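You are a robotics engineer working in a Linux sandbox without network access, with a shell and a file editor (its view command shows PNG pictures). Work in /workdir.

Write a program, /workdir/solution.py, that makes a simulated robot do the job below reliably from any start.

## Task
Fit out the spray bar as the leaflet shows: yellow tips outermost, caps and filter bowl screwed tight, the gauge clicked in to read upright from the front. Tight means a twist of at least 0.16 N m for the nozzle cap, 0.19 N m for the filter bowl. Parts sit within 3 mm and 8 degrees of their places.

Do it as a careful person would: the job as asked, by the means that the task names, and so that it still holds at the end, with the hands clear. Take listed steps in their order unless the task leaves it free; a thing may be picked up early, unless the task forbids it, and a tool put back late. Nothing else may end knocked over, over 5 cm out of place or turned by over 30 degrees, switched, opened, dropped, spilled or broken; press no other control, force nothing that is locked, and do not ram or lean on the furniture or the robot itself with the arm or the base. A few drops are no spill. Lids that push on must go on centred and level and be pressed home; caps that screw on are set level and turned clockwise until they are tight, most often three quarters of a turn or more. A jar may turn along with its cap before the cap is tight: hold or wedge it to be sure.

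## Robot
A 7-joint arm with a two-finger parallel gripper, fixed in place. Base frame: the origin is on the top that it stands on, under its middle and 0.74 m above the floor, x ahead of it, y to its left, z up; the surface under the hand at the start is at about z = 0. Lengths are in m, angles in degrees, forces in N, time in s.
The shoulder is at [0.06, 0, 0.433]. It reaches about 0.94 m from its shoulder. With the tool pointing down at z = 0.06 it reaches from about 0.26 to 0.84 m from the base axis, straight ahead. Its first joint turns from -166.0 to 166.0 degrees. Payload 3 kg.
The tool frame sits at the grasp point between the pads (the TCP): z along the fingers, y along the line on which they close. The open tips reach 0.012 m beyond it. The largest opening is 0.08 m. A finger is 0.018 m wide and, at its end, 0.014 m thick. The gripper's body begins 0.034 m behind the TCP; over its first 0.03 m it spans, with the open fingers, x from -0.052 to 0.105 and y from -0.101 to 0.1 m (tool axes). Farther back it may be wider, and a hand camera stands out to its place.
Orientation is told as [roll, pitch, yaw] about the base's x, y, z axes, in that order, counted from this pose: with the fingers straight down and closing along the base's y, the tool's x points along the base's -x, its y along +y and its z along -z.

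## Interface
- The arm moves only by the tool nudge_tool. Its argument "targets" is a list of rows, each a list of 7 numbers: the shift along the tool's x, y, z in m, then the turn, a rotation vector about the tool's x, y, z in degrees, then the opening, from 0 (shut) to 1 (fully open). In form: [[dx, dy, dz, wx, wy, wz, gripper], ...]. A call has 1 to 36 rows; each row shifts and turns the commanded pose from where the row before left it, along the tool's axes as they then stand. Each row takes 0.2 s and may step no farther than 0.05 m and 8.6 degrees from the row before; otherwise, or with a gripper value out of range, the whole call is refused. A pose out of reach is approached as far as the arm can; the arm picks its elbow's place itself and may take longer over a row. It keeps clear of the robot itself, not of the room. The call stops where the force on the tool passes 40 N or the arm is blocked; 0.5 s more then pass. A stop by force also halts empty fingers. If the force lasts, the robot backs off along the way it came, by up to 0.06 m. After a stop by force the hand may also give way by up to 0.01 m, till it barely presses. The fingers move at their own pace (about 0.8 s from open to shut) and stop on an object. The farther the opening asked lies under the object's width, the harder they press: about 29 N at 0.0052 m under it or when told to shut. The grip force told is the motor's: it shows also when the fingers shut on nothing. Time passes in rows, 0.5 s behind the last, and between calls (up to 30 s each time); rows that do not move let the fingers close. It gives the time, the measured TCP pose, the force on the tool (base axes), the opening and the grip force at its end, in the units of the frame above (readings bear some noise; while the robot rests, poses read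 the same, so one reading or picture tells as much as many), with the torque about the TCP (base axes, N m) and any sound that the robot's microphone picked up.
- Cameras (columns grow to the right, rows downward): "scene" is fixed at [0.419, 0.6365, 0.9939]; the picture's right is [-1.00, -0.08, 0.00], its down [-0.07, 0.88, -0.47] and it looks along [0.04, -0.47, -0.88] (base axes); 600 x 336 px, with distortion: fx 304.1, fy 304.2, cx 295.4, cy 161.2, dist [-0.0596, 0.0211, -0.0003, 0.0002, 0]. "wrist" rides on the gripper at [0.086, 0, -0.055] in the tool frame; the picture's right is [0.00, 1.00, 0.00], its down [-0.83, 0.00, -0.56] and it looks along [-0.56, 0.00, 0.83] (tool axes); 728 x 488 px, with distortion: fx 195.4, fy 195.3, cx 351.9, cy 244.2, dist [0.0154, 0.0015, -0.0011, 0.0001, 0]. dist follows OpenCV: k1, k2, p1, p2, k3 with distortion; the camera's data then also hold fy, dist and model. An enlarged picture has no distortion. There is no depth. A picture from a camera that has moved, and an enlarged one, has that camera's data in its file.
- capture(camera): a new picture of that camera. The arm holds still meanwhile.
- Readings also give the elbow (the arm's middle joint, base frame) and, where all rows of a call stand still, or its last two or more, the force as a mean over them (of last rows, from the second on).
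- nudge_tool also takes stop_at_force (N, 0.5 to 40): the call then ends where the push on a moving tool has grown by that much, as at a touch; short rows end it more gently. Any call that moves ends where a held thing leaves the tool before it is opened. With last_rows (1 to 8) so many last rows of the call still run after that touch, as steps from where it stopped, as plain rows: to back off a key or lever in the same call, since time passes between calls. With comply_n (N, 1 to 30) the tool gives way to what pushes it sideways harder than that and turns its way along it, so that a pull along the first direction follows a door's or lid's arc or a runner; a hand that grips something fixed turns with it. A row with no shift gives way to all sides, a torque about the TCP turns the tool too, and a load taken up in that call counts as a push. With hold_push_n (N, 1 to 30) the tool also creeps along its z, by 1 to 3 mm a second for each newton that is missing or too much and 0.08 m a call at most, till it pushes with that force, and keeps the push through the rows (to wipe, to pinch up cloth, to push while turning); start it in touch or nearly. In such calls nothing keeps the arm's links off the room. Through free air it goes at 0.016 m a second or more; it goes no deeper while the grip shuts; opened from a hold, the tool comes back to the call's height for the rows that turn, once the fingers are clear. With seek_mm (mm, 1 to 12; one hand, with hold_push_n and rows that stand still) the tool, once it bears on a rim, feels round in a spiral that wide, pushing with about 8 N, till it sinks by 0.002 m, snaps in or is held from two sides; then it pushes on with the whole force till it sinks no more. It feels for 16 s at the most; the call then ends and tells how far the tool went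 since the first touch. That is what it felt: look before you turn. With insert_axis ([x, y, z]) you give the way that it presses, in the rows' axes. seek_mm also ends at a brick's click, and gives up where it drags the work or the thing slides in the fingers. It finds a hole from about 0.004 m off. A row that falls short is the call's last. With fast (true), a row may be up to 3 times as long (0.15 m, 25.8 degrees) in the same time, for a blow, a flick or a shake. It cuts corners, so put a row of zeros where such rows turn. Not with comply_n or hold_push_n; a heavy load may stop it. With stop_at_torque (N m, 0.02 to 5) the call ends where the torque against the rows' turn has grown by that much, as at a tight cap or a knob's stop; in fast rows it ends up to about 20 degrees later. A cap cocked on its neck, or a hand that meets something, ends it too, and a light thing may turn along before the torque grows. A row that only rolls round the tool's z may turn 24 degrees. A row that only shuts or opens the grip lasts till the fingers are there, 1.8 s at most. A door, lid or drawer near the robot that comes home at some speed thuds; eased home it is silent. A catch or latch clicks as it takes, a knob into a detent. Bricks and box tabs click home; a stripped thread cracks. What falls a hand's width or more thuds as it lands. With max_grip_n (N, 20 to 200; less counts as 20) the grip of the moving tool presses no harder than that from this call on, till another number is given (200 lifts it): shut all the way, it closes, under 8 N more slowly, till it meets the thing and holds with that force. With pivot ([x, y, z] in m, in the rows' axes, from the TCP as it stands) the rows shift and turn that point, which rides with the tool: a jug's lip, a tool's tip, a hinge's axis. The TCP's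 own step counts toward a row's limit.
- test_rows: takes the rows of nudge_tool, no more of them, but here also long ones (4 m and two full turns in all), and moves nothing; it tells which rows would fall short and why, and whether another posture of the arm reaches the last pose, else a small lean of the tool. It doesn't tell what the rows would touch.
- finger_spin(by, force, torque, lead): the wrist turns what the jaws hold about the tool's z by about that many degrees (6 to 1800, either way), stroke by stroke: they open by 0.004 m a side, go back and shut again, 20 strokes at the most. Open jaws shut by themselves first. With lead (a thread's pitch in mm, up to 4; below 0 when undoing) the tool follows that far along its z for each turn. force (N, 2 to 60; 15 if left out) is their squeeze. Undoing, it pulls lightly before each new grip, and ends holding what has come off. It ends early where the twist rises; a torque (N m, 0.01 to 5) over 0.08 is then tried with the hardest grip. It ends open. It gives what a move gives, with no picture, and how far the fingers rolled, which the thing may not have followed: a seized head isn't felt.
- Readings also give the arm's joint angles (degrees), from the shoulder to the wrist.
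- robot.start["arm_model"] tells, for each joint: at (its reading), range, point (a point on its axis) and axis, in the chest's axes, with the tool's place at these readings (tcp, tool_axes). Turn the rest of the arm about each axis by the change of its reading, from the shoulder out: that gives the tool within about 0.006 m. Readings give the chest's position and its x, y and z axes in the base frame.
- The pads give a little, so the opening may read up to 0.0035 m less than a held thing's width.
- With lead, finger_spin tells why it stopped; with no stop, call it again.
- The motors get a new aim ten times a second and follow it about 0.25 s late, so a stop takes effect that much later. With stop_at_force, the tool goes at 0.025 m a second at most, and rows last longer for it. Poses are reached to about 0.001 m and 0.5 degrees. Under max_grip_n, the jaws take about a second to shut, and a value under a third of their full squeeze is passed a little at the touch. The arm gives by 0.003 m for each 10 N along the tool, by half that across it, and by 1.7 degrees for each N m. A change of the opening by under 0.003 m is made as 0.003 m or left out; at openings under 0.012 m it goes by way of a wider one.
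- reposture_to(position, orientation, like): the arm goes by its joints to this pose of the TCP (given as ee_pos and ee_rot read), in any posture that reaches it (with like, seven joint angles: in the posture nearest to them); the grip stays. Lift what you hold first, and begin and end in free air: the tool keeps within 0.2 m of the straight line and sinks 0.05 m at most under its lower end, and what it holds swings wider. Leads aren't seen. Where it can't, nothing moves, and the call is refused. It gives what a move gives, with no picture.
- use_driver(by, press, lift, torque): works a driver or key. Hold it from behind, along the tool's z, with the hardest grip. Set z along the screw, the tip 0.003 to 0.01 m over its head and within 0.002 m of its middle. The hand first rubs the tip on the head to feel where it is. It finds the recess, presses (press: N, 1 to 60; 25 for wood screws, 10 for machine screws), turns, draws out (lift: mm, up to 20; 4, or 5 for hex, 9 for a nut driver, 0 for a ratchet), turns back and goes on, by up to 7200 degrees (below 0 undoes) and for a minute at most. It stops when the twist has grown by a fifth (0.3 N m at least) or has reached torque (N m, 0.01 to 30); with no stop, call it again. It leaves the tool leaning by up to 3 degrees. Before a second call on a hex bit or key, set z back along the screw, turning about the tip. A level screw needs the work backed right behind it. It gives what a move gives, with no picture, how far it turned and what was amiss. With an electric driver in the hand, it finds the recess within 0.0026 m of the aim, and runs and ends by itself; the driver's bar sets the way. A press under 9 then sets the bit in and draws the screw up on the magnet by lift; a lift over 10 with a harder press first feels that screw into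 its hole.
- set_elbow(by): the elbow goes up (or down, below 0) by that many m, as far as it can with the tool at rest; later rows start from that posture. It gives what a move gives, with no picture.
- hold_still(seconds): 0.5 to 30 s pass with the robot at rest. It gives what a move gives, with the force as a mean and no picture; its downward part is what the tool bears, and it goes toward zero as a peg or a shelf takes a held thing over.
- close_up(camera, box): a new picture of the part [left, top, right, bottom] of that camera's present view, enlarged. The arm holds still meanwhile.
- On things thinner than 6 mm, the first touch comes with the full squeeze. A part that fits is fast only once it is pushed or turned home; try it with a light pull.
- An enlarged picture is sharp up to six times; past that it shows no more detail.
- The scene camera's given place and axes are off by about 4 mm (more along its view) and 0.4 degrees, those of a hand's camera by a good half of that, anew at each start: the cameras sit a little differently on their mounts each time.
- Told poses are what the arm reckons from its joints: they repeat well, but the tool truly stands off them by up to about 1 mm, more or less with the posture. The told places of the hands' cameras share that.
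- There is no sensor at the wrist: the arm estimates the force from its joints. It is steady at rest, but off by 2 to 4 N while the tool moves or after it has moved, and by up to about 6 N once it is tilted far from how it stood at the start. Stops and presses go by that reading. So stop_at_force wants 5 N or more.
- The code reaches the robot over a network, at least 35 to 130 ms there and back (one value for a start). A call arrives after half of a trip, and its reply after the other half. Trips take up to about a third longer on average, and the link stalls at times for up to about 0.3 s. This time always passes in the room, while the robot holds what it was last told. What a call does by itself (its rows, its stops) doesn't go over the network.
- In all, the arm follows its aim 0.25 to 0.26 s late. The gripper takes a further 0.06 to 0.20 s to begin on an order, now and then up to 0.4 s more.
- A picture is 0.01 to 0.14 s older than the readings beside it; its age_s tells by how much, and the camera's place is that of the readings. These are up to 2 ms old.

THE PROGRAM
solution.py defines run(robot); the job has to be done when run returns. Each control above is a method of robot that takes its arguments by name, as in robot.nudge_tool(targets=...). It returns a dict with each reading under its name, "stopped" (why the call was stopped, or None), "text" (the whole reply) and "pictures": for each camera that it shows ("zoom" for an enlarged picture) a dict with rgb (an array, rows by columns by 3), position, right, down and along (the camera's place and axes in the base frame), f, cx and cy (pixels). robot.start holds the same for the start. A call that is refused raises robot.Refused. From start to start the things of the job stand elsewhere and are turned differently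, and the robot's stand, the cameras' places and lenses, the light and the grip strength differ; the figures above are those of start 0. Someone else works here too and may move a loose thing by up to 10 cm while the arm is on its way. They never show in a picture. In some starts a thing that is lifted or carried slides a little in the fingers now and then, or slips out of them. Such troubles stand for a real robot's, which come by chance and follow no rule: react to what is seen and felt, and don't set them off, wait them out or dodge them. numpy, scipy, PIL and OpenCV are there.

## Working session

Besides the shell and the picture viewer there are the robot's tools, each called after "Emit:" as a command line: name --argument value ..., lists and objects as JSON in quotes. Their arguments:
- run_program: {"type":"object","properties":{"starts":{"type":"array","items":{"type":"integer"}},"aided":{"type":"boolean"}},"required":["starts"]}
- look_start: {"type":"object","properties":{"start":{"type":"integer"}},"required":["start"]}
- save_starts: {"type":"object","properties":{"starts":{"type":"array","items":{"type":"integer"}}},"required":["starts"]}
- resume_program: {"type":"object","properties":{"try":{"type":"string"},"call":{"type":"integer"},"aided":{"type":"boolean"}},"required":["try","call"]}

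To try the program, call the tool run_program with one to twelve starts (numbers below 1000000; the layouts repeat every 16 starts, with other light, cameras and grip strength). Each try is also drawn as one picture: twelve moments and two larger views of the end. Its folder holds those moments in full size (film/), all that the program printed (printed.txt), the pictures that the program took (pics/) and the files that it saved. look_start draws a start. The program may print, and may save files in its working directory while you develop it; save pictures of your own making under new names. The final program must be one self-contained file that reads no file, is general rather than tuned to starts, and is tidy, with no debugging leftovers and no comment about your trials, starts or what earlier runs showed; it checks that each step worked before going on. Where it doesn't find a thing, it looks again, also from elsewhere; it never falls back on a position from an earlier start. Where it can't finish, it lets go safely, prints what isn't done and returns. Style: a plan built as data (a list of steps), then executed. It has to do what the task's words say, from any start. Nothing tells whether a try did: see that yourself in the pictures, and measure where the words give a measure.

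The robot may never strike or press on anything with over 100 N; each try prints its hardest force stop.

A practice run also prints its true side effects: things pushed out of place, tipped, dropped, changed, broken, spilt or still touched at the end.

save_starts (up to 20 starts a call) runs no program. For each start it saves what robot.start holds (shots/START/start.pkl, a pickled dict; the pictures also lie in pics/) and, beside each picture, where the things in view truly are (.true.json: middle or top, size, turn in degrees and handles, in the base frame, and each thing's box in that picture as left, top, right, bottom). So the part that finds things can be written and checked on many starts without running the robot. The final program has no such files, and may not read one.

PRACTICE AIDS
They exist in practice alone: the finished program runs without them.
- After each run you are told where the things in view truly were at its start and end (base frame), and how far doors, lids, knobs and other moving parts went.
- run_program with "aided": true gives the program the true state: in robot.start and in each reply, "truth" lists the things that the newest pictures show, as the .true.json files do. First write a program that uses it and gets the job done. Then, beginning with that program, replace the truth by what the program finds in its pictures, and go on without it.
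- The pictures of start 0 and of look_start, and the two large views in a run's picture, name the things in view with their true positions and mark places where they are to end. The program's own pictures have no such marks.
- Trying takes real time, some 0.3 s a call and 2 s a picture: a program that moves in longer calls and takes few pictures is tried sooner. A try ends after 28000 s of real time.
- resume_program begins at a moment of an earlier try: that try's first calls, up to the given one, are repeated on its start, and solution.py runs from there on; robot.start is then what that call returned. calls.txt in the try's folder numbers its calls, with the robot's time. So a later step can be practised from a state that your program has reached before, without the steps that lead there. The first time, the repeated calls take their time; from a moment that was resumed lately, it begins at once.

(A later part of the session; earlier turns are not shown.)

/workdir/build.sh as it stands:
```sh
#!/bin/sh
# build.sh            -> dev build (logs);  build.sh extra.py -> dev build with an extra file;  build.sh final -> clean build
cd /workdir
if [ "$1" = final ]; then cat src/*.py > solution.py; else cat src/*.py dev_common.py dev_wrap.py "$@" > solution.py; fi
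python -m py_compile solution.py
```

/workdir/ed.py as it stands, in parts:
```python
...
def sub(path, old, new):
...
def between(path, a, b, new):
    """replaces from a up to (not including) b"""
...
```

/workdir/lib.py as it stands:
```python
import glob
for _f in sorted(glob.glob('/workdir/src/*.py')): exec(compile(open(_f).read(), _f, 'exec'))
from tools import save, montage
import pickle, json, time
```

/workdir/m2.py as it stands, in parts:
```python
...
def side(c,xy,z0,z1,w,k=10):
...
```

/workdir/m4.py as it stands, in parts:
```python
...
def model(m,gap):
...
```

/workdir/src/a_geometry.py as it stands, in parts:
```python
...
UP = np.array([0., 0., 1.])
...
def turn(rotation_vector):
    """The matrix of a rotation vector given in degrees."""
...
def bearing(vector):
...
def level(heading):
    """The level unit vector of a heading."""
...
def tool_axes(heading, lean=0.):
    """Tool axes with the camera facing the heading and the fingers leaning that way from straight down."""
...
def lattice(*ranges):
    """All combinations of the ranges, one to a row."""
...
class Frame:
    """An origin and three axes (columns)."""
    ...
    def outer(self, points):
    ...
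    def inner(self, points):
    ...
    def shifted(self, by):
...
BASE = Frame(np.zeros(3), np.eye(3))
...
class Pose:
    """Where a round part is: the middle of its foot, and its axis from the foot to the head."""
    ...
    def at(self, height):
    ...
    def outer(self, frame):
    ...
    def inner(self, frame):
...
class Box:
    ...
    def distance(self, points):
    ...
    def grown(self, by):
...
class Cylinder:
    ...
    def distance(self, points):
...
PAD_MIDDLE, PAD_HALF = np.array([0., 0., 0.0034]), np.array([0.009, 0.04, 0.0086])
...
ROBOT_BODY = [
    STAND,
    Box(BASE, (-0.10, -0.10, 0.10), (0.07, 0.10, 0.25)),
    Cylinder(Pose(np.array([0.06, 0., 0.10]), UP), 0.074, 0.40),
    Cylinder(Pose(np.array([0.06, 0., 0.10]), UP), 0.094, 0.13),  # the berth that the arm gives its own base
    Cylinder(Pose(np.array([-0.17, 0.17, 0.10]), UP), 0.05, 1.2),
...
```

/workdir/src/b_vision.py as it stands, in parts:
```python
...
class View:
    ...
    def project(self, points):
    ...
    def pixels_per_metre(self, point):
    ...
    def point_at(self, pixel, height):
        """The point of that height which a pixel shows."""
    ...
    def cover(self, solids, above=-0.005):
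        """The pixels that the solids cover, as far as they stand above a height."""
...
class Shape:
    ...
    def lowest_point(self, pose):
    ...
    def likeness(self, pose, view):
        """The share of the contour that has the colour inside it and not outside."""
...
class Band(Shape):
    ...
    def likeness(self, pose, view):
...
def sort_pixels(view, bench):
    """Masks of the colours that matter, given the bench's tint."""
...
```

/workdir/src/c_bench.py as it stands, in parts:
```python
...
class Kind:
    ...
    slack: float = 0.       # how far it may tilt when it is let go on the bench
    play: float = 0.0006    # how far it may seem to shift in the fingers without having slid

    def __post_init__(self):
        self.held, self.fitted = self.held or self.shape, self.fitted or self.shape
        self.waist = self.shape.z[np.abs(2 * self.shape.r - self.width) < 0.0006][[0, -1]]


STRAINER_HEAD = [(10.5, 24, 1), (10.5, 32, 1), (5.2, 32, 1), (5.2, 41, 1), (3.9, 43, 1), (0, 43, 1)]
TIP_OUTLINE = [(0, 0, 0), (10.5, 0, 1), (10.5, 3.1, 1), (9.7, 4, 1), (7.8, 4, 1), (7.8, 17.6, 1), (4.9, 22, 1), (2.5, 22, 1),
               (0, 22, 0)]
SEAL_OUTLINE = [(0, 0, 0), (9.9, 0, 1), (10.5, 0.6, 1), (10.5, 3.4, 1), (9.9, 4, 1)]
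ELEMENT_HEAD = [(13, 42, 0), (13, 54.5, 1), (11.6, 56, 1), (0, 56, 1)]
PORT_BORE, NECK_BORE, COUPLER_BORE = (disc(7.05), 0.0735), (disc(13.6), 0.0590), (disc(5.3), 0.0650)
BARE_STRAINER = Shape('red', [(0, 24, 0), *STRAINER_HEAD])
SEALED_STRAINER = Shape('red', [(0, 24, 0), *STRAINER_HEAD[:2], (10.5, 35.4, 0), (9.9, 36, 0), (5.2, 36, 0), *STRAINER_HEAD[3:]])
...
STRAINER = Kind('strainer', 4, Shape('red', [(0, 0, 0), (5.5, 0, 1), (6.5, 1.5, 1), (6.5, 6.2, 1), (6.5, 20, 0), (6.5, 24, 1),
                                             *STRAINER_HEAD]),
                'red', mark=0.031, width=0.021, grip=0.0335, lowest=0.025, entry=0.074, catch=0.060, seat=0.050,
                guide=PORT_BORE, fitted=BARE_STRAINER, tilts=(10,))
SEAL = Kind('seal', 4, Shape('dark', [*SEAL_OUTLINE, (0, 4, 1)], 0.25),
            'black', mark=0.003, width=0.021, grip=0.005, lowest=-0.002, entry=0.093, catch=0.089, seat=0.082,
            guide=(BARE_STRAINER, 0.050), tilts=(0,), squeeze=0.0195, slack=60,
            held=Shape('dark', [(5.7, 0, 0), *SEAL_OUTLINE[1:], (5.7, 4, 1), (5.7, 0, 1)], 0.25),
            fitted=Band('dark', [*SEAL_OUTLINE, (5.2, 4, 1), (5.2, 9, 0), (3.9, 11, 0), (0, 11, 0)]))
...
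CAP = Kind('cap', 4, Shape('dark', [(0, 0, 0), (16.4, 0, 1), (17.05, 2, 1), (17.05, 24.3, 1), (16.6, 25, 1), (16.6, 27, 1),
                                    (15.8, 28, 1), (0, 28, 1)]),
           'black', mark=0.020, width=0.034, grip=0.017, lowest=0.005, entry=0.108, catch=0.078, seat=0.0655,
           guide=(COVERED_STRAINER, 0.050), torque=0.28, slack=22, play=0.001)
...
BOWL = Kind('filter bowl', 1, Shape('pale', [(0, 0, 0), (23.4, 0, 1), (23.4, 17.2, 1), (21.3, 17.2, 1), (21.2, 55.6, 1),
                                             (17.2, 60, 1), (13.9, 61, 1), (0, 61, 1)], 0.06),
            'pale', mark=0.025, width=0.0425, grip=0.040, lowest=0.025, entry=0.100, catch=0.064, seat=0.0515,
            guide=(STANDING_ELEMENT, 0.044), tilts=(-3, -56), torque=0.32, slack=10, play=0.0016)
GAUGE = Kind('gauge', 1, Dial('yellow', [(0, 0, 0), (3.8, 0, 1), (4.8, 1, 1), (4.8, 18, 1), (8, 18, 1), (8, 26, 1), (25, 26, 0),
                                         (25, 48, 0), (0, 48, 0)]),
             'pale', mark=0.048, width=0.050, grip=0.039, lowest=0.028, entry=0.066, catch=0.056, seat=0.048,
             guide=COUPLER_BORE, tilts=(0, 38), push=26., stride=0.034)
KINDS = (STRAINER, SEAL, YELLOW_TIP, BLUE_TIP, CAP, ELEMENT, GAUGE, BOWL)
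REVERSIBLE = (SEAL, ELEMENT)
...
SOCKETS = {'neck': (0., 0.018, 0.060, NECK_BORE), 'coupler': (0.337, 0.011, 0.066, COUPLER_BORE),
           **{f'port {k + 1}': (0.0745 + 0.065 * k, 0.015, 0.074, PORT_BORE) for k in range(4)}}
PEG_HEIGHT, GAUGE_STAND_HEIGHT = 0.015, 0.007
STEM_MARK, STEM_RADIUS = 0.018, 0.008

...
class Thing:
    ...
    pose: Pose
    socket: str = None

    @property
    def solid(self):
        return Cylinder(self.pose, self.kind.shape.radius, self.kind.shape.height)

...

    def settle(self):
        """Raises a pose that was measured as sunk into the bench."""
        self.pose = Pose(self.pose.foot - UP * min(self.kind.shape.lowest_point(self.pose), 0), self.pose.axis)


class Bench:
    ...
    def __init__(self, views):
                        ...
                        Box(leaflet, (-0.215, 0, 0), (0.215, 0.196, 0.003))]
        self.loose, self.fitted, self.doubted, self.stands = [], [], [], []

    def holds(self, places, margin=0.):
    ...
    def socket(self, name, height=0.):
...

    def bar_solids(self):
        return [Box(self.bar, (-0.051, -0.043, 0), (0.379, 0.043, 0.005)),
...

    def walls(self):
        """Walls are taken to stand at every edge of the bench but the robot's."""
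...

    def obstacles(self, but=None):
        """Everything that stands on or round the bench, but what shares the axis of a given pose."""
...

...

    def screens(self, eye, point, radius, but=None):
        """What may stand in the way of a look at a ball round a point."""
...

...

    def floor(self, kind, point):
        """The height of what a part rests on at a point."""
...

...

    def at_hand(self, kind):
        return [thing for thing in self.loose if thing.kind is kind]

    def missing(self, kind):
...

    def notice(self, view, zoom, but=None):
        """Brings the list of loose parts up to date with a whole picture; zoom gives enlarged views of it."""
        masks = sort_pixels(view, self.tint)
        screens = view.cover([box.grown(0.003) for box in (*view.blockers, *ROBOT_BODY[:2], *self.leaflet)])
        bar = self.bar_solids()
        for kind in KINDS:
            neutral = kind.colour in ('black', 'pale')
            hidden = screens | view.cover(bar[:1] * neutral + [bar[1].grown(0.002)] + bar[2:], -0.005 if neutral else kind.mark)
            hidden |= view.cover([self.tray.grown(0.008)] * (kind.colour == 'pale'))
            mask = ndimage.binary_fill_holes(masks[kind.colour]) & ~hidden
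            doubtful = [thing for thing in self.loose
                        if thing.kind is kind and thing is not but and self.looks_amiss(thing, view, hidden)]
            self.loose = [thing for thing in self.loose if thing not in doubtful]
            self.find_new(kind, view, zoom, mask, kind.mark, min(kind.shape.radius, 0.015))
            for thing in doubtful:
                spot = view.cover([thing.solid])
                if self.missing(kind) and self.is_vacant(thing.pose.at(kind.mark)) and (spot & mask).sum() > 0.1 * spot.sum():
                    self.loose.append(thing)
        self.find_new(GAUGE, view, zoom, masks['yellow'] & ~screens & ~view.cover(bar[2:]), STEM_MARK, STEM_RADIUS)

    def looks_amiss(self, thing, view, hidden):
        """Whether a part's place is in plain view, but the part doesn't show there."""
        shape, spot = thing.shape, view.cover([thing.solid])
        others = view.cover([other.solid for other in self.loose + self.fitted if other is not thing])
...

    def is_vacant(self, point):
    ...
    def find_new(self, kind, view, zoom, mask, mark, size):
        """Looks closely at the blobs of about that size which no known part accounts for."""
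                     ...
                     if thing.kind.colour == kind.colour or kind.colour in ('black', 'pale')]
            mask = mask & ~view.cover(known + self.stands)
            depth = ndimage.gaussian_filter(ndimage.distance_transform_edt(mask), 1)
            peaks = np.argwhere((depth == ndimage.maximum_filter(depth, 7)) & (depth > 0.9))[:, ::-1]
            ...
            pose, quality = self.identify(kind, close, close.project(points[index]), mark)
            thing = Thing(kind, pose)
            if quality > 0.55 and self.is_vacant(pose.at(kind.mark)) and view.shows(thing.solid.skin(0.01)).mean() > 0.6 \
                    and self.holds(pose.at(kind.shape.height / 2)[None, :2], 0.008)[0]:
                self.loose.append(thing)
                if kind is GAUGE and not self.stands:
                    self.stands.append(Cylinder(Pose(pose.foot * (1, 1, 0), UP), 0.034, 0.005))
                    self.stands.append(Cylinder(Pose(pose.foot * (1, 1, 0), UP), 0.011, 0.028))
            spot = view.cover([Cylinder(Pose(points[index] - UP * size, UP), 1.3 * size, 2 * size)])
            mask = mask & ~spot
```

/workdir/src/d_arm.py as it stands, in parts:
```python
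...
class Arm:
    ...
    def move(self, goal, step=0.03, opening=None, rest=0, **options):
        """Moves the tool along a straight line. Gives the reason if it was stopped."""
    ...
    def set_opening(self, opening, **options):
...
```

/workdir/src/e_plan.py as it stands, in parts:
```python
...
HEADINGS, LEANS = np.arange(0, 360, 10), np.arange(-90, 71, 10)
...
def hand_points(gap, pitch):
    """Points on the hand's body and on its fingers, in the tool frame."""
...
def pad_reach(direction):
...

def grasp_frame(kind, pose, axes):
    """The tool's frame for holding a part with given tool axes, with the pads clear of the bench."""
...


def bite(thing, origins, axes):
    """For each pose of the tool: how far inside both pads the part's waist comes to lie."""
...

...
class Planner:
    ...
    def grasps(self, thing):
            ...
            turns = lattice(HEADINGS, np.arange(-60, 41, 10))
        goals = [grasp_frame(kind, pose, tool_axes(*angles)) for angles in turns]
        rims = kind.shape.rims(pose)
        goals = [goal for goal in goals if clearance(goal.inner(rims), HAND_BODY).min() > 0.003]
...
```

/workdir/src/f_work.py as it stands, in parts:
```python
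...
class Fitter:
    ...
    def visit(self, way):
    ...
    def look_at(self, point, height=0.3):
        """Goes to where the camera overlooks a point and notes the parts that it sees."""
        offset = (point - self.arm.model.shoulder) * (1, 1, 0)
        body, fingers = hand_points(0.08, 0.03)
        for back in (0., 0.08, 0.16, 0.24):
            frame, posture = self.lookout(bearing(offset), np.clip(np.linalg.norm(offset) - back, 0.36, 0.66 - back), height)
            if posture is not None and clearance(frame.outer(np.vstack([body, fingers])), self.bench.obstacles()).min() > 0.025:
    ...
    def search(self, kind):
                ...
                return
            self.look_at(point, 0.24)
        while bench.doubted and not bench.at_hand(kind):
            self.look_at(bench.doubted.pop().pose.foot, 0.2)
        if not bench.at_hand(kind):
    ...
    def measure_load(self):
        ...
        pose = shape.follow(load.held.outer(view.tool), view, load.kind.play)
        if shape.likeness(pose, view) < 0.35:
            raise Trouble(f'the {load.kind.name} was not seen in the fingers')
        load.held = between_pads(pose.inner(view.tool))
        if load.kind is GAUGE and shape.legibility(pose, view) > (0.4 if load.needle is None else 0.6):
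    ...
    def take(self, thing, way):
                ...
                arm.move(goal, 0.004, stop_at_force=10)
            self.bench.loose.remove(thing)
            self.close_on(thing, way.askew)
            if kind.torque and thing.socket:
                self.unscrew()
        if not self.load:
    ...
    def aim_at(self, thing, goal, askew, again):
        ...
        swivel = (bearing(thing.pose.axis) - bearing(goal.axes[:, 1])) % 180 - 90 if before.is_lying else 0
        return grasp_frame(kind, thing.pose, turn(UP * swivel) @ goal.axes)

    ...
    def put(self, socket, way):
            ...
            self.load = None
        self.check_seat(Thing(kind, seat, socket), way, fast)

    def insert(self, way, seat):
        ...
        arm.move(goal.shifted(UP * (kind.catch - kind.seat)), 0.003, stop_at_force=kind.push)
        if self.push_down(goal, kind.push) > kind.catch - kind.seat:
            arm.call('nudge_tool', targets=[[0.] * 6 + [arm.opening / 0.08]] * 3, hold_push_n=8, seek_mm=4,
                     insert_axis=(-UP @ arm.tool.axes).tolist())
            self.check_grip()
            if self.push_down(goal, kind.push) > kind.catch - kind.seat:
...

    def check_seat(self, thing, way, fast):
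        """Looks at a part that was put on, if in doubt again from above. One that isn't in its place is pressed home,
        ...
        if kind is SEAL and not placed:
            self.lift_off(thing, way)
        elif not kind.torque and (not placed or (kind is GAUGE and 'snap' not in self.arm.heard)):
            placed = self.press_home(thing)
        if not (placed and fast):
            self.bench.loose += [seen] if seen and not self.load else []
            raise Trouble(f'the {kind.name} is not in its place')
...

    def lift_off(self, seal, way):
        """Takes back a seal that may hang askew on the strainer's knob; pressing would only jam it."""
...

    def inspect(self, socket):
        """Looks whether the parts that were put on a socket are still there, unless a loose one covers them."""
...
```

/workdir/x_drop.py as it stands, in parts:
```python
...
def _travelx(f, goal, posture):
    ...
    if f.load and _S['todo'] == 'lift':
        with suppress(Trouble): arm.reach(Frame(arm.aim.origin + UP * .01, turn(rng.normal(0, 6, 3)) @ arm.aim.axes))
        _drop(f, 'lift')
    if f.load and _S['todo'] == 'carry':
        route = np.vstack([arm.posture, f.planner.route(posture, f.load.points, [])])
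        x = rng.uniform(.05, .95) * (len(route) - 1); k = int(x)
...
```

```bash
cd /workdir && cp -r src src_bak7 && cat ed.py && python - <<'EOF'
from ed import *
# ---- bench: floors, stands
sub(C, """    play: float = 0.0006    # how far it may seem to shift in the fingers without having slid
""", """    play: float = 0.0006    # how far it may seem to shift in the fingers without having slid
    perch: float = 0.       # the height of its foot on a stand of its own
""")
sub(C, "tilts=(0,), squeeze=0.0195, slack=60,", "tilts=(0,), squeeze=0.0195, slack=60, perch=0.015,")
sub(C, "push=26., stride=0.034)", "push=26., stride=0.034, perch=0.007)")
sub(C, "PEG_HEIGHT, GAUGE_STAND_HEIGHT = 0.015, 0.007\n", "BAR_HEIGHT = 0.044\n")
sub(C, """    socket: str = None

    @property
    def solid(self):""", """    socket: str = None
    floor: float = 0.

    @property
    def solid(self):""")
sub(C, """        \"\"\"Raises a pose that was measured as sunk into the bench.\"\"\"
        self.pose = Pose(self.pose.foot - UP * min(self.kind.shape.lowest_point(self.pose), 0), self.pose.axis)
""", """        \"\"\"Raises a pose that was measured as sunk into the floor.\"\"\"
        self.pose = Pose(self.pose.foot + UP * max(self.floor - self.kind.shape.lowest_point(self.pose), 0), self.pose.axis)
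""")
sub(C, """        self.loose, self.fitted, self.doubted, self.stands = [], [], [], []
""", """        self.loose, self.fitted, self.doubted, self.perches, self.handled = [], [], [], [], set()
""")
between(C, "    def bar_solids(self):", "    def walls(self):", '''    def slabs(self):
        """The fixed things with a flat top: the bar, its foot plate, the tray and the foot of the gauge's stand."""
        return [Box(self.bar, (-0.05, -0.022, 0), (0.357, 0.021, BAR_HEIGHT)),
                Box(self.bar, (-0.051, -0.043, 0), (0.379, 0.043, 0.004)), self.tray,
                *(Box(BASE.shifted(place), (-0.032, -0.032, 0), (0.032, 0.032, 0.005)) for kind, place in self.perches if kind is GAUGE)]

    def sockets(self):
        return [Cylinder(self.socket(name), radius, top) for name, (_, radius, top, _) in SOCKETS.items()]

    def posts(self):
        """What rises from the stands: the gauge's holder, the pegs of the seals and the cups across from them."""
        posts = []
        for kind, place in self.perches:
            across = self.tray.frame.axes[:, 1] * np.sign(self.tray.frame.inner(place)[1])
            posts += [Cylinder(Pose(place - across * offset, UP), radius, height) for offset, radius, height in
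                      ([(0, 0.011, 0.028)] if kind is GAUGE else [(0, 0.0075, 0.015), (0, 0.0045, 0.025), (0.052, 0.012, 0.02)])]
        return posts

''')
between(C, "    def obstacles(self, but=None):", "    def screens(self", '''    def obstacles(self, but=None, floor=0.):
        """Everything that stands on or round the bench, but what shares the axis of a given pose.
        Tops that are no higher than a given floor count as a little lower."""
        solids = [*self.sockets(), *self.posts(), *(thing.solid for thing in self.loose + self.fitted + self.doubted)]
        solids = [solid for solid in solids if but is None or np.linalg.norm((solid.pose.foot - but.foot)[:2]) > 0.005]
        slabs = [Box(slab.frame, slab.low, slab.high - UP * 0.008 * (slab.high[2] < floor + 0.001)) for slab in self.slabs()]
        return [*solids, *slabs, *self.leaflet, *self.walls(), *ROBOT_BODY]

''')
between(C, "    def floor(self, kind, point):", "    def at_hand(self", '''    def floor(self, point):
        """The height of the top that lies under a point."""
        return max([slab.high[2] for slab in self.slabs() if slab.high[2] < point[2] and slab.distance(point * (1, 1, 0)) < 0.002],
                   default=0.)

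    def is_perched(self, kind, point):
        """Whether a part at a point sits on its stand. Each stand is known by the part that was first seen on it."""
        gaps = [np.linalg.norm((place - point)[:2]) for other, place in self.perches if other is kind]
        unknown = len(gaps) < kind.count and (kind is GAUGE or self.tray.distance(point * (1, 1, 0)) < 0.003)
        return kind.perch > 0 and (unknown or min(gaps, default=1) < 0.005)

    def supports(self, kind, view, pixel, mark):
        """The heights that a part may rest at if its mark lies at a pixel."""
        if self.is_perched(kind, view.point_at(pixel, kind.perch + mark)):
            return [kind.perch]
        low, high = (self.floor(view.point_at(pixel, height + min(mark, 0.03))) for height in (0.004, BAR_HEIGHT))
        return [low, high] if high == BAR_HEIGHT and kind in self.handled else [low]

    def identify(self, kind, view, pixel, mark):
        """The best pose of a part whose mark lies at a pixel, and its quality."""
        shape, upright, others = kind.shape, [], []
        for support in self.supports(kind, view, pixel, mark):
            for pose in kind.resting_poses(view.point_at(pixel, support + mark), mark, support):
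                shift = view.point_at(pixel, pose.at(mark)[2]) - pose.at(mark)
                found = shape.search(Pose(pose.foot + shift, pose.axis), view, 0.014)
                if pose.axis[2] < 0.999:
                    others.append(found)
                    continue
                upright.append(shape.fit(found[0], view, (0.004, 0.004, 0.002)))
                if upright[-1][1] > 0.85:
                    return upright[-1]
        for pose, _ in sorted(others, key=lambda found: -found[1])[:3]:
            pose, quality = shape.fit(pose, view, (0.004, 0.004, 0.001), (3, 3, 10) if pose.is_lying else (0, 0, 0))
            upright.append((pose, quality - 0.08))
        return max(upright, key=lambda fitted: fitted[1])

''')
sub(C, """        self.waist = self.shape.z[np.abs(2 * self.shape.r - self.width) < 0.0006][[0, -1]]
""", """        self.waist = self.shape.z[np.abs(2 * self.shape.r - self.width) < 0.0006][[0, -1]]

    def resting_poses(self, point, mark, support=0.):
        \"\"\"The ways a part may rest with its mark over a point: first upright, then upside down and on its side.\"\"\"
        axes = [UP] if self in REVERSIBLE else [UP, -UP]
        axes += [level(heading) * np.cos(np.radians(tilt)) + UP * np.sin(np.radians(tilt))
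                 for tilt in self.tilts for heading in range(0, 360, 15)]
        poses = [Pose(point - axis * mark, axis) for axis in axes]
        return [Pose(pose.foot + UP * (support - self.shape.lowest_point(pose)), pose.axis) for pose in poses]
""")
between(C, "    def notice(self", "    def looks_amiss(", '''    def notice(self, view, zoom, but=None):
        """Brings the list of loose parts up to date with a whole picture; zoom gives enlarged views of it.
        Only parts of a kind that has been handled can have come to lie on the bar."""
        masks = sort_pixels(view, self.tint)
        screens = view.cover([box.grown(0.003) for box in (*view.blockers, *ROBOT_BODY[:2], *self.leaflet)])
        body, plate = (slab.grown(0.003) for slab in self.slabs()[:2])
        for kind in KINDS:
            neutral = kind.colour in ('black', 'pale')
            sockets, bar = (view.cover(solids, -0.005 if neutral else kind.mark) for solids in (self.sockets(), [body] + [plate] * neutral))
            hidden = screens | sockets | view.cover([self.tray.grown(0.008)] * (kind.colour == 'pale'))
            mask = ndimage.binary_fill_holes(masks[kind.colour]) & ~hidden
            doubtful = [thing for thing in self.loose if thing.kind is kind and thing is not but
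                        and self.looks_amiss(thing, view, hidden | (bar & (thing.floor < BAR_HEIGHT)))]
            self.loose = [thing for thing in self.loose if thing not in doubtful]
            for region in [~bar] + [bar] * (kind in self.handled and kind.colour != 'pale'):
                self.find_new(kind, view, zoom, mask & (region | ~bar), kind.mark, min(kind.shape.radius, 0.015))
            for thing in doubtful:
                spot = view.cover([thing.solid])
                if self.missing(kind) and self.is_vacant(thing.pose.at(kind.mark)) and (spot & mask).sum() > 0.1 * spot.sum():
                    self.loose.append(thing)
        self.find_new(GAUGE, view, zoom, masks['yellow'] & ~screens & ~view.cover(self.sockets()), STEM_MARK, STEM_RADIUS)

''')
sub(C, """            for region in [~bar] + [bar] * (kind in self.handled and kind.colour != 'pale'):
                self.find_new(kind, view, zoom, mask & (region | ~bar), kind.mark, min(kind.shape.radius, 0.015))
""", """            on_bar = kind in self.handled and kind.colour != 'pale'
            self.find_new(kind, view, zoom, mask if on_bar else mask & ~bar, kind.mark, min(kind.shape.radius, 0.015))
""")
sub(C, """            mask = mask & ~view.cover(known + self.stands)
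""", """            mask = mask & ~view.cover(known + [solid for solid in self.slabs()[3:] if kind not in self.handled])
""")
sub(C, """            thing = Thing(kind, pose)
            if quality""", """            thing = Thing(kind, pose, floor=self.floor(np.r_[pose.at(kind.shape.height / 2)[:2], kind.shape.lowest_point(pose) + 0.008]))
            if quality""")
sub(C, """                if kind is GAUGE and not self.stands:
                    self.stands.append(Cylinder(Pose(pose.foot * (1, 1, 0), UP), 0.034, 0.005))
                    self.stands.append(Cylinder(Pose(pose.foot * (1, 1, 0), UP), 0.011, 0.028))
""", """                if self.is_perched(kind, pose.foot) and all(np.linalg.norm((place - pose.foot)[:2]) > 0.02 for _, place in self.perches):
                    self.perches.append((kind, pose.foot * (1, 1, 0)))
""")
EOF
grep -n "stands\|in_tray\|bar_solids\|resting_poses\|obstacles(" src/*.py dev_wrap.py off.py | cut -c1-190
```

```text
A,B,C,D,E,F=[f'/workdir/src/{x}.py' for x in 'a_geometry b_vision c_bench d_arm e_plan f_work'.split()]
W='/workdir/dev_wrap.py'
def sub(path, old, new):
    s=open(path).read(); assert s.count(old)==1, (path, old, s.count(old))
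    open(path,'w').write(s.replace(old,new))
def between(path, a, b, new):
    """replaces from a up to (not including) b"""
    s=open(path).read(); assert s.count(a)==1, (a, s.count(a)); i=s.index(a); j=s.index(b,i+1) if b else len(s)
    open(path,'w').write(s[:i]+new+s[j:])
src/b_vision.py:97:    tells whether the stretch that ends there stands out in the channel. Where the flanks mirror
src/c_bench.py:35:    def resting_poses(self, point, mark, support=0.):
src/c_bench.py:168:# ---------------------------------------------------------------- what stands where
src/c_bench.py:231:        """What rises from the stands: the gauge's holder, the pegs of the seals and the cups across from them."""
src/c_bench.py:246:    def obstacles(self, but=None, floor=0.):
src/c_bench.py:247:        """Everything that stands on or round the bench, but what shares the axis of a given pose.
src/c_bench.py:256:        return [solid for solid in self.obstacles(but or Pose(point, UP)) if solid.hides(eye, point[None], radius)]
src/c_bench.py:289:            for pose in kind.resting_poses(view.point_at(pixel, support + mark), mark, support):
src/e_plan.py:58:    """The tool's lean at which a held part stands upright."""
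src/e_plan.py:63:    """Tool axes near a heading with which a held part stands upright."""
src/e_plan.py:191:        return self.approaches(thing, goals, self.bench.obstacles(pose))
src/e_plan.py:198:        obstacles = self.bench.obstacles(pose)
src/e_plan.py:229:                         self.bench.obstacles(self.bench.socket(socket)), load, peek)
src/e_plan.py:236:        obstacles = self.bench.obstacles()
src/e_plan.py:250:        obstacles = self.bench.obstacles()
src/f_work.py:130:            if posture is not None and clearance(frame.outer(np.vstack([body, fingers])), self.bench.obstacles()).min() > 0.025:
src/f_work.py:245:                                       arm.opening, self.bench.obstacles(thing.pose))[0] < 0.0003:
src/f_work.py:307:                ways = self.planner.ways(goals, 0.006, 0.072, opening_for(kind, load.askew), self.bench.obstacles(), load.points)
src/f_work.py:329:        rests = bench.resting_poses(kind, pose.at(kind.mark), kind.mark)
src/f_work.py:480:        return self.planner.ways(goals, 0.016, 0.03, opening_for(thing.kind), self.bench.obstacles(thing.pose))[:1]
dev_wrap.py:72:                      loose=[(t.kind.name, t.pose.__dict__) for t in b.loose], stands=[(c.pose.__dict__, c.radius, c.height) for c in b.stands]), open('bench.pkl', 'wb'))
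off.py:12:    b.loose=[Thing(K[n],Pose(**p)) for n,p in d['loose']]; b.fitted=[]; b.doubted=[]; b.stands=[Cylinder(Pose(**p),r,h) for p,r,h in d['stands']]
```

```bash
cd /workdir && python - <<'EOF'
from ed import *
sub(C, """            mask = mask & ~view.cover(known + [solid for solid in self.slabs()[3:] if kind not in self.handled])
""", """            mask = mask & ~view.cover(known)
""")
sub(C, """            hidden = screens | sockets | view.cover([self.tray.grown(0.008)] * (kind.colour == 'pale'))
""", """            hidden = screens | sockets | view.cover([stand.grown(0.008) for stand in {GAUGE: stands[:1], BOWL: stands}.get(kind, [])])
""")
sub(C, """        body, plate = (slab.grown(0.003) for slab in self.slabs()[:2])
        for kind in KINDS:
""", """        for kind in KINDS:
            body, plate, *stands = (slab.grown(0.002) for slab in self.slabs())
""")
sub(C, "[stand.grown(0.008) for stand in {GAUGE", "[stand.grown(0.006) for stand in {GAUGE")
between(E, "def grasp_frame(", "def bite(", '''def grasp_frame(kind, pose, axes, floor=0.):
    """The tool's frame for holding a part with given tool axes, with the pads clear of the floor.
    A flat part on the floor is taken near the lowest corner of the pads."""
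    upside_down = pose.axis[2] < -0.9
    middle = pose.at(kind.waist[0] + 0.004 if upside_down else max(kind.grip, kind.lowest + pad_reach(pose.axis @ axes)))
    corner = axes[:, ::2] @ (-np.sign(axes[2, ::2].round(1)) * PAD_HALF[::2])
    middle[2] = max(middle[2], floor + 0.0012 - corner[2])
    if pose.at(kind.waist.mean())[2] < floor + 0.005:
        middle[:2] -= 0.7 * corner[:2]
    return Frame(middle - axes @ PAD_MIDDLE, axes)


''')
sub(E, """        goals = [grasp_frame(kind, pose, tool_axes(*angles)) for angles in turns]
        rims""", """        goals = [grasp_frame(kind, pose, tool_axes(*angles), thing.floor) for angles in turns]
        rims""")
sub(E, "return self.approaches(thing, goals, self.bench.obstacles(pose))", "return self.approaches(thing, goals, self.bench.obstacles(pose, thing.floor))")
sub(F, "arm.opening, self.bench.obstacles(thing.pose))[0] < 0.0003", "arm.opening, self.bench.obstacles(thing.pose, thing.floor))[0] < 0.0003")
sub(F, "return grasp_frame(kind, thing.pose, turn(UP * swivel) @ goal.axes)", "return grasp_frame(kind, thing.pose, turn(UP * swivel) @ goal.axes, thing.floor)")
sub(F, "rests = bench.resting_poses(kind, pose.at(kind.mark), kind.mark)", "rests = kind.resting_poses(pose.at(kind.mark), kind.mark)")
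sub(F, """            self.bench.loose.remove(thing)
            self.close_on(thing, way.askew)
""", """            self.bench.loose.remove(thing)
            self.bench.handled.add(kind)
            self.close_on(thing, way.askew)
""")
sub(F, """        if shape.likeness(pose, view) < 0.35:
            raise""", """        if shape.likeness(pose, view) < 0.35:
            load.askew = True
            raise""")
# search
sub(F, """        offset = (point - self.arm.model.shoulder) * (1, 1, 0)
        body, fingers = hand_points(0.08, 0.03)
        for back in (0., 0.08, 0.16, 0.24):
            frame, posture = self.lookout(bearing(offset), np.clip(""", """        offset = (point - self.arm.model.shoulder) * (1, 1, 0)
        body, fingers = hand_points(0.08, 0.03)
        for back in (0., 0.08, 0.16, 0.24):
            frame, posture = self.lookout(np.clip(bearing(offset), -105, 105), np.clip(""")
sub(F, """                return
            self.look_at(point, 0.24)
""", """                return
            with suppress(Trouble):
                self.look_at(point, 0.24)
""")
# seal on the knob
sub(F, """            self.lift_off(thing, way)
""", """            placed = self.lift_off(thing)
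""")
sub(F, "self.bench.loose += [seen] if seen and not self.load else []", "self.bench.loose += [seen] if seen and kind is not SEAL else []")
sub(F, "def check_seat(self, thing, way, fast):", "def check_seat(self, thing, fast):")
sub(F, "self.check_seat(Thing(kind, seat, socket), way, fast)", "self.check_seat(Thing(kind, seat, socket), fast)")
between(F, "    def lift_off(", "    def inspect(", '''    def lift_off(self, seal):
        """Takes a seal that hangs askew on the strainer's knob to the bench; pressing would only jam it.
        Tells whether it has dropped into its place instead."""
        hanging, strainer = Thing(SEAL, Pose(seal.pose.at(0.006), UP)), self.bench.socket(seal.socket, STRAINER.seat)
        goals = [grasp_frame(SEAL, hanging.pose, tool_axes(*angles)) for angles in lattice(HEADINGS, LEANS)]
        ways = self.planner.placings(SEAL, seal.socket, goals)
        for _ in range(4 * bool(ways)):
            way = min(ways, key=self.cost_of)
            self.tried.append(way.goal)
            with self.visit(way):
                if self.judge(seal)[0]:
                    return True
                if self.measure(BARE_STRAINER, strainer, 0.003)[1] > 0.9:
                    break
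                self.arm.set_opening(opening_for(SEAL, askew=True))
                self.arm.move(way.goal, 0.003, stop_at_force=7)
                self.close_on(hanging, askew=True)
            if self.load:
                self.set_down()
        return False

''')
sub(F, """            if self.push_down(goal, kind.push) > kind.catch - kind.seat:
                raise Trouble""", """            if self.push_down(goal, kind.push) > kind.catch - kind.seat:
                if kind is CAP and self.load.tries > 1:  # a cap looks alike from both ends
                    self.load.held = Pose(self.load.held.at(CAP.shape.height), -self.load.held.axis)
                raise Trouble""")
sub(W, ", stands=[(c.pose.__dict__, c.radius, c.height) for c in b.stands])", ", perches=[(k.name, p) for k, p in b.perches])")
sub('/workdir/off.py', "b.stands=[Cylinder(Pose(**p),r,h) for p,r,h in d['stands']]", """b.handled=set()
    b.perches=[(K[n],p) for n,p in d['perches']] if 'perches' in d else [(t.kind,t.pose.foot*(1,1,0)) for t in b.loose if t.kind.perch]
    for t in b.loose: t.floor=.005*bool(t.kind.perch)""")
EOF
cat lib.py; ./build.sh; sed -n '/def notice/,/def looks_amiss/p' src/c_bench.py
```

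```text
import glob
for _f in sorted(glob.glob('/workdir/src/*.py')): exec(compile(open(_f).read(), _f, 'exec'))
from tools import save, montage
import pickle, json, time
    def notice(self, view, zoom, but=None):
        """Brings the list of loose parts up to date with a whole picture; zoom gives enlarged views of it.
        Only parts of a kind that has been handled can have come to lie on the bar."""
        masks = sort_pixels(view, self.tint)
        screens = view.cover([box.grown(0.003) for box in (*view.blockers, *ROBOT_BODY[:2], *self.leaflet)])
        for kind in KINDS:
            body, plate, *stands = (slab.grown(0.002) for slab in self.slabs())
            neutral = kind.colour in ('black', 'pale')
            sockets, bar = (view.cover(solids, -0.005 if neutral else kind.mark) for solids in (self.sockets(), [body] + [plate] * neutral))
            hidden = screens | sockets | view.cover([stand.grown(0.006) for stand in {GAUGE: stands[:1], BOWL: stands}.get(kind, [])])
            mask = ndimage.binary_fill_holes(masks[kind.colour]) & ~hidden
            doubtful = [thing for thing in self.loose if thing.kind is kind and thing is not but
                        and self.looks_amiss(thing, view, hidden | (bar & (thing.floor < BAR_HEIGHT)))]
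            self.loose = [thing for thing in self.loose if thing not in doubtful]
            on_bar = kind in self.handled and kind.colour != 'pale'
            self.find_new(kind, view, zoom, mask if on_bar else mask & ~bar, kind.mark, min(kind.shape.radius, 0.015))
            for thing in doubtful:
                spot = view.cover([thing.solid])
                if self.missing(kind) and self.is_vacant(thing.pose.at(kind.mark)) and (spot & mask).sum() > 0.1 * spot.sum():
                    self.loose.append(thing)
        self.find_new(GAUGE, view, zoom, masks['yellow'] & ~screens & ~view.cover(self.sockets()), STEM_MARK, STEM_RADIUS)

    def looks_amiss(self, thing, view, hidden):
```

```bash
cd /workdir && cat > t44.py <<'EOF'
from vw import *
import pickle
imgs=[]
for run,c,u in (('041_start7',158,-.03),('041_start11',769,-.03),('041_start0',155,-.03),('041_start0',None,.34)):
    V=views_of('runs/'+run); b=pickle.load(open(f'runs/{run}/bench.pkl','rb')); bar=Frame(**b['bar']); P=bar.outer([u,0,.02])
    if c is None: c=min((k for k in V if V[k]['name']=='look_at'),key=lambda k:np.linalg.norm(V[k]['camera']['origin']-P-(0,0,.15)))
    v=mkview(V[c]); h=int(.06*v.pixels_per_metre(P)); S=400/h
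    x0,y0=np.maximum(v.project(P).astype(int)-h,0)
    img=cv2.resize(v.rgb[y0:y0+2*h,x0:x0+2*h],None,fx=S,fy=S,interpolation=cv2.INTER_CUBIC); big=np.zeros((800,800,3),np.uint8); big[:img.shape[0],:img.shape[1]]=img[:800,:800]; img=big
    def dots(p,col):
        for x,y in (v.project(bar.outer(p))-(x0,y0)+.5)*S: cv2.circle(img,(int(x),int(y)),2,col,-1)
    a=np.linspace(0,6.283,20)
    for uu in(-.024,.357): dots(np.c_[uu+0*a,np.linspace(-.021,.021,20),.044+0*a],(255,0,0))
    for uu in(-.051,.379): dots(np.c_[uu+0*a,np.linspace(-.04,.04,20),.004+0*a],(255,0,255))
    for vv in(-.021,.021): dots(np.c_[np.linspace(-.024,.357,100),vv+np.zeros(100),.044+np.zeros(100)],(255,0,0))
    dots(np.c_[-.034+0*a,.01*np.cos(a),.022+.01*np.sin(a)],(0,0,255)); dots(np.c_[-.055+0*a,.005*np.cos(a),.022+.005*np.sin(a)],(0,255,255))
    imgs.append(cv2.resize(img,(500,500),interpolation=cv2.INTER_AREA))
cv2.imwrite('v/a.png',np.vstack([np.hstack(imgs[:2]),np.hstack(imgs[2:])])[...,::-1])
EOF
python t44.py
```

```text
(no output)
```

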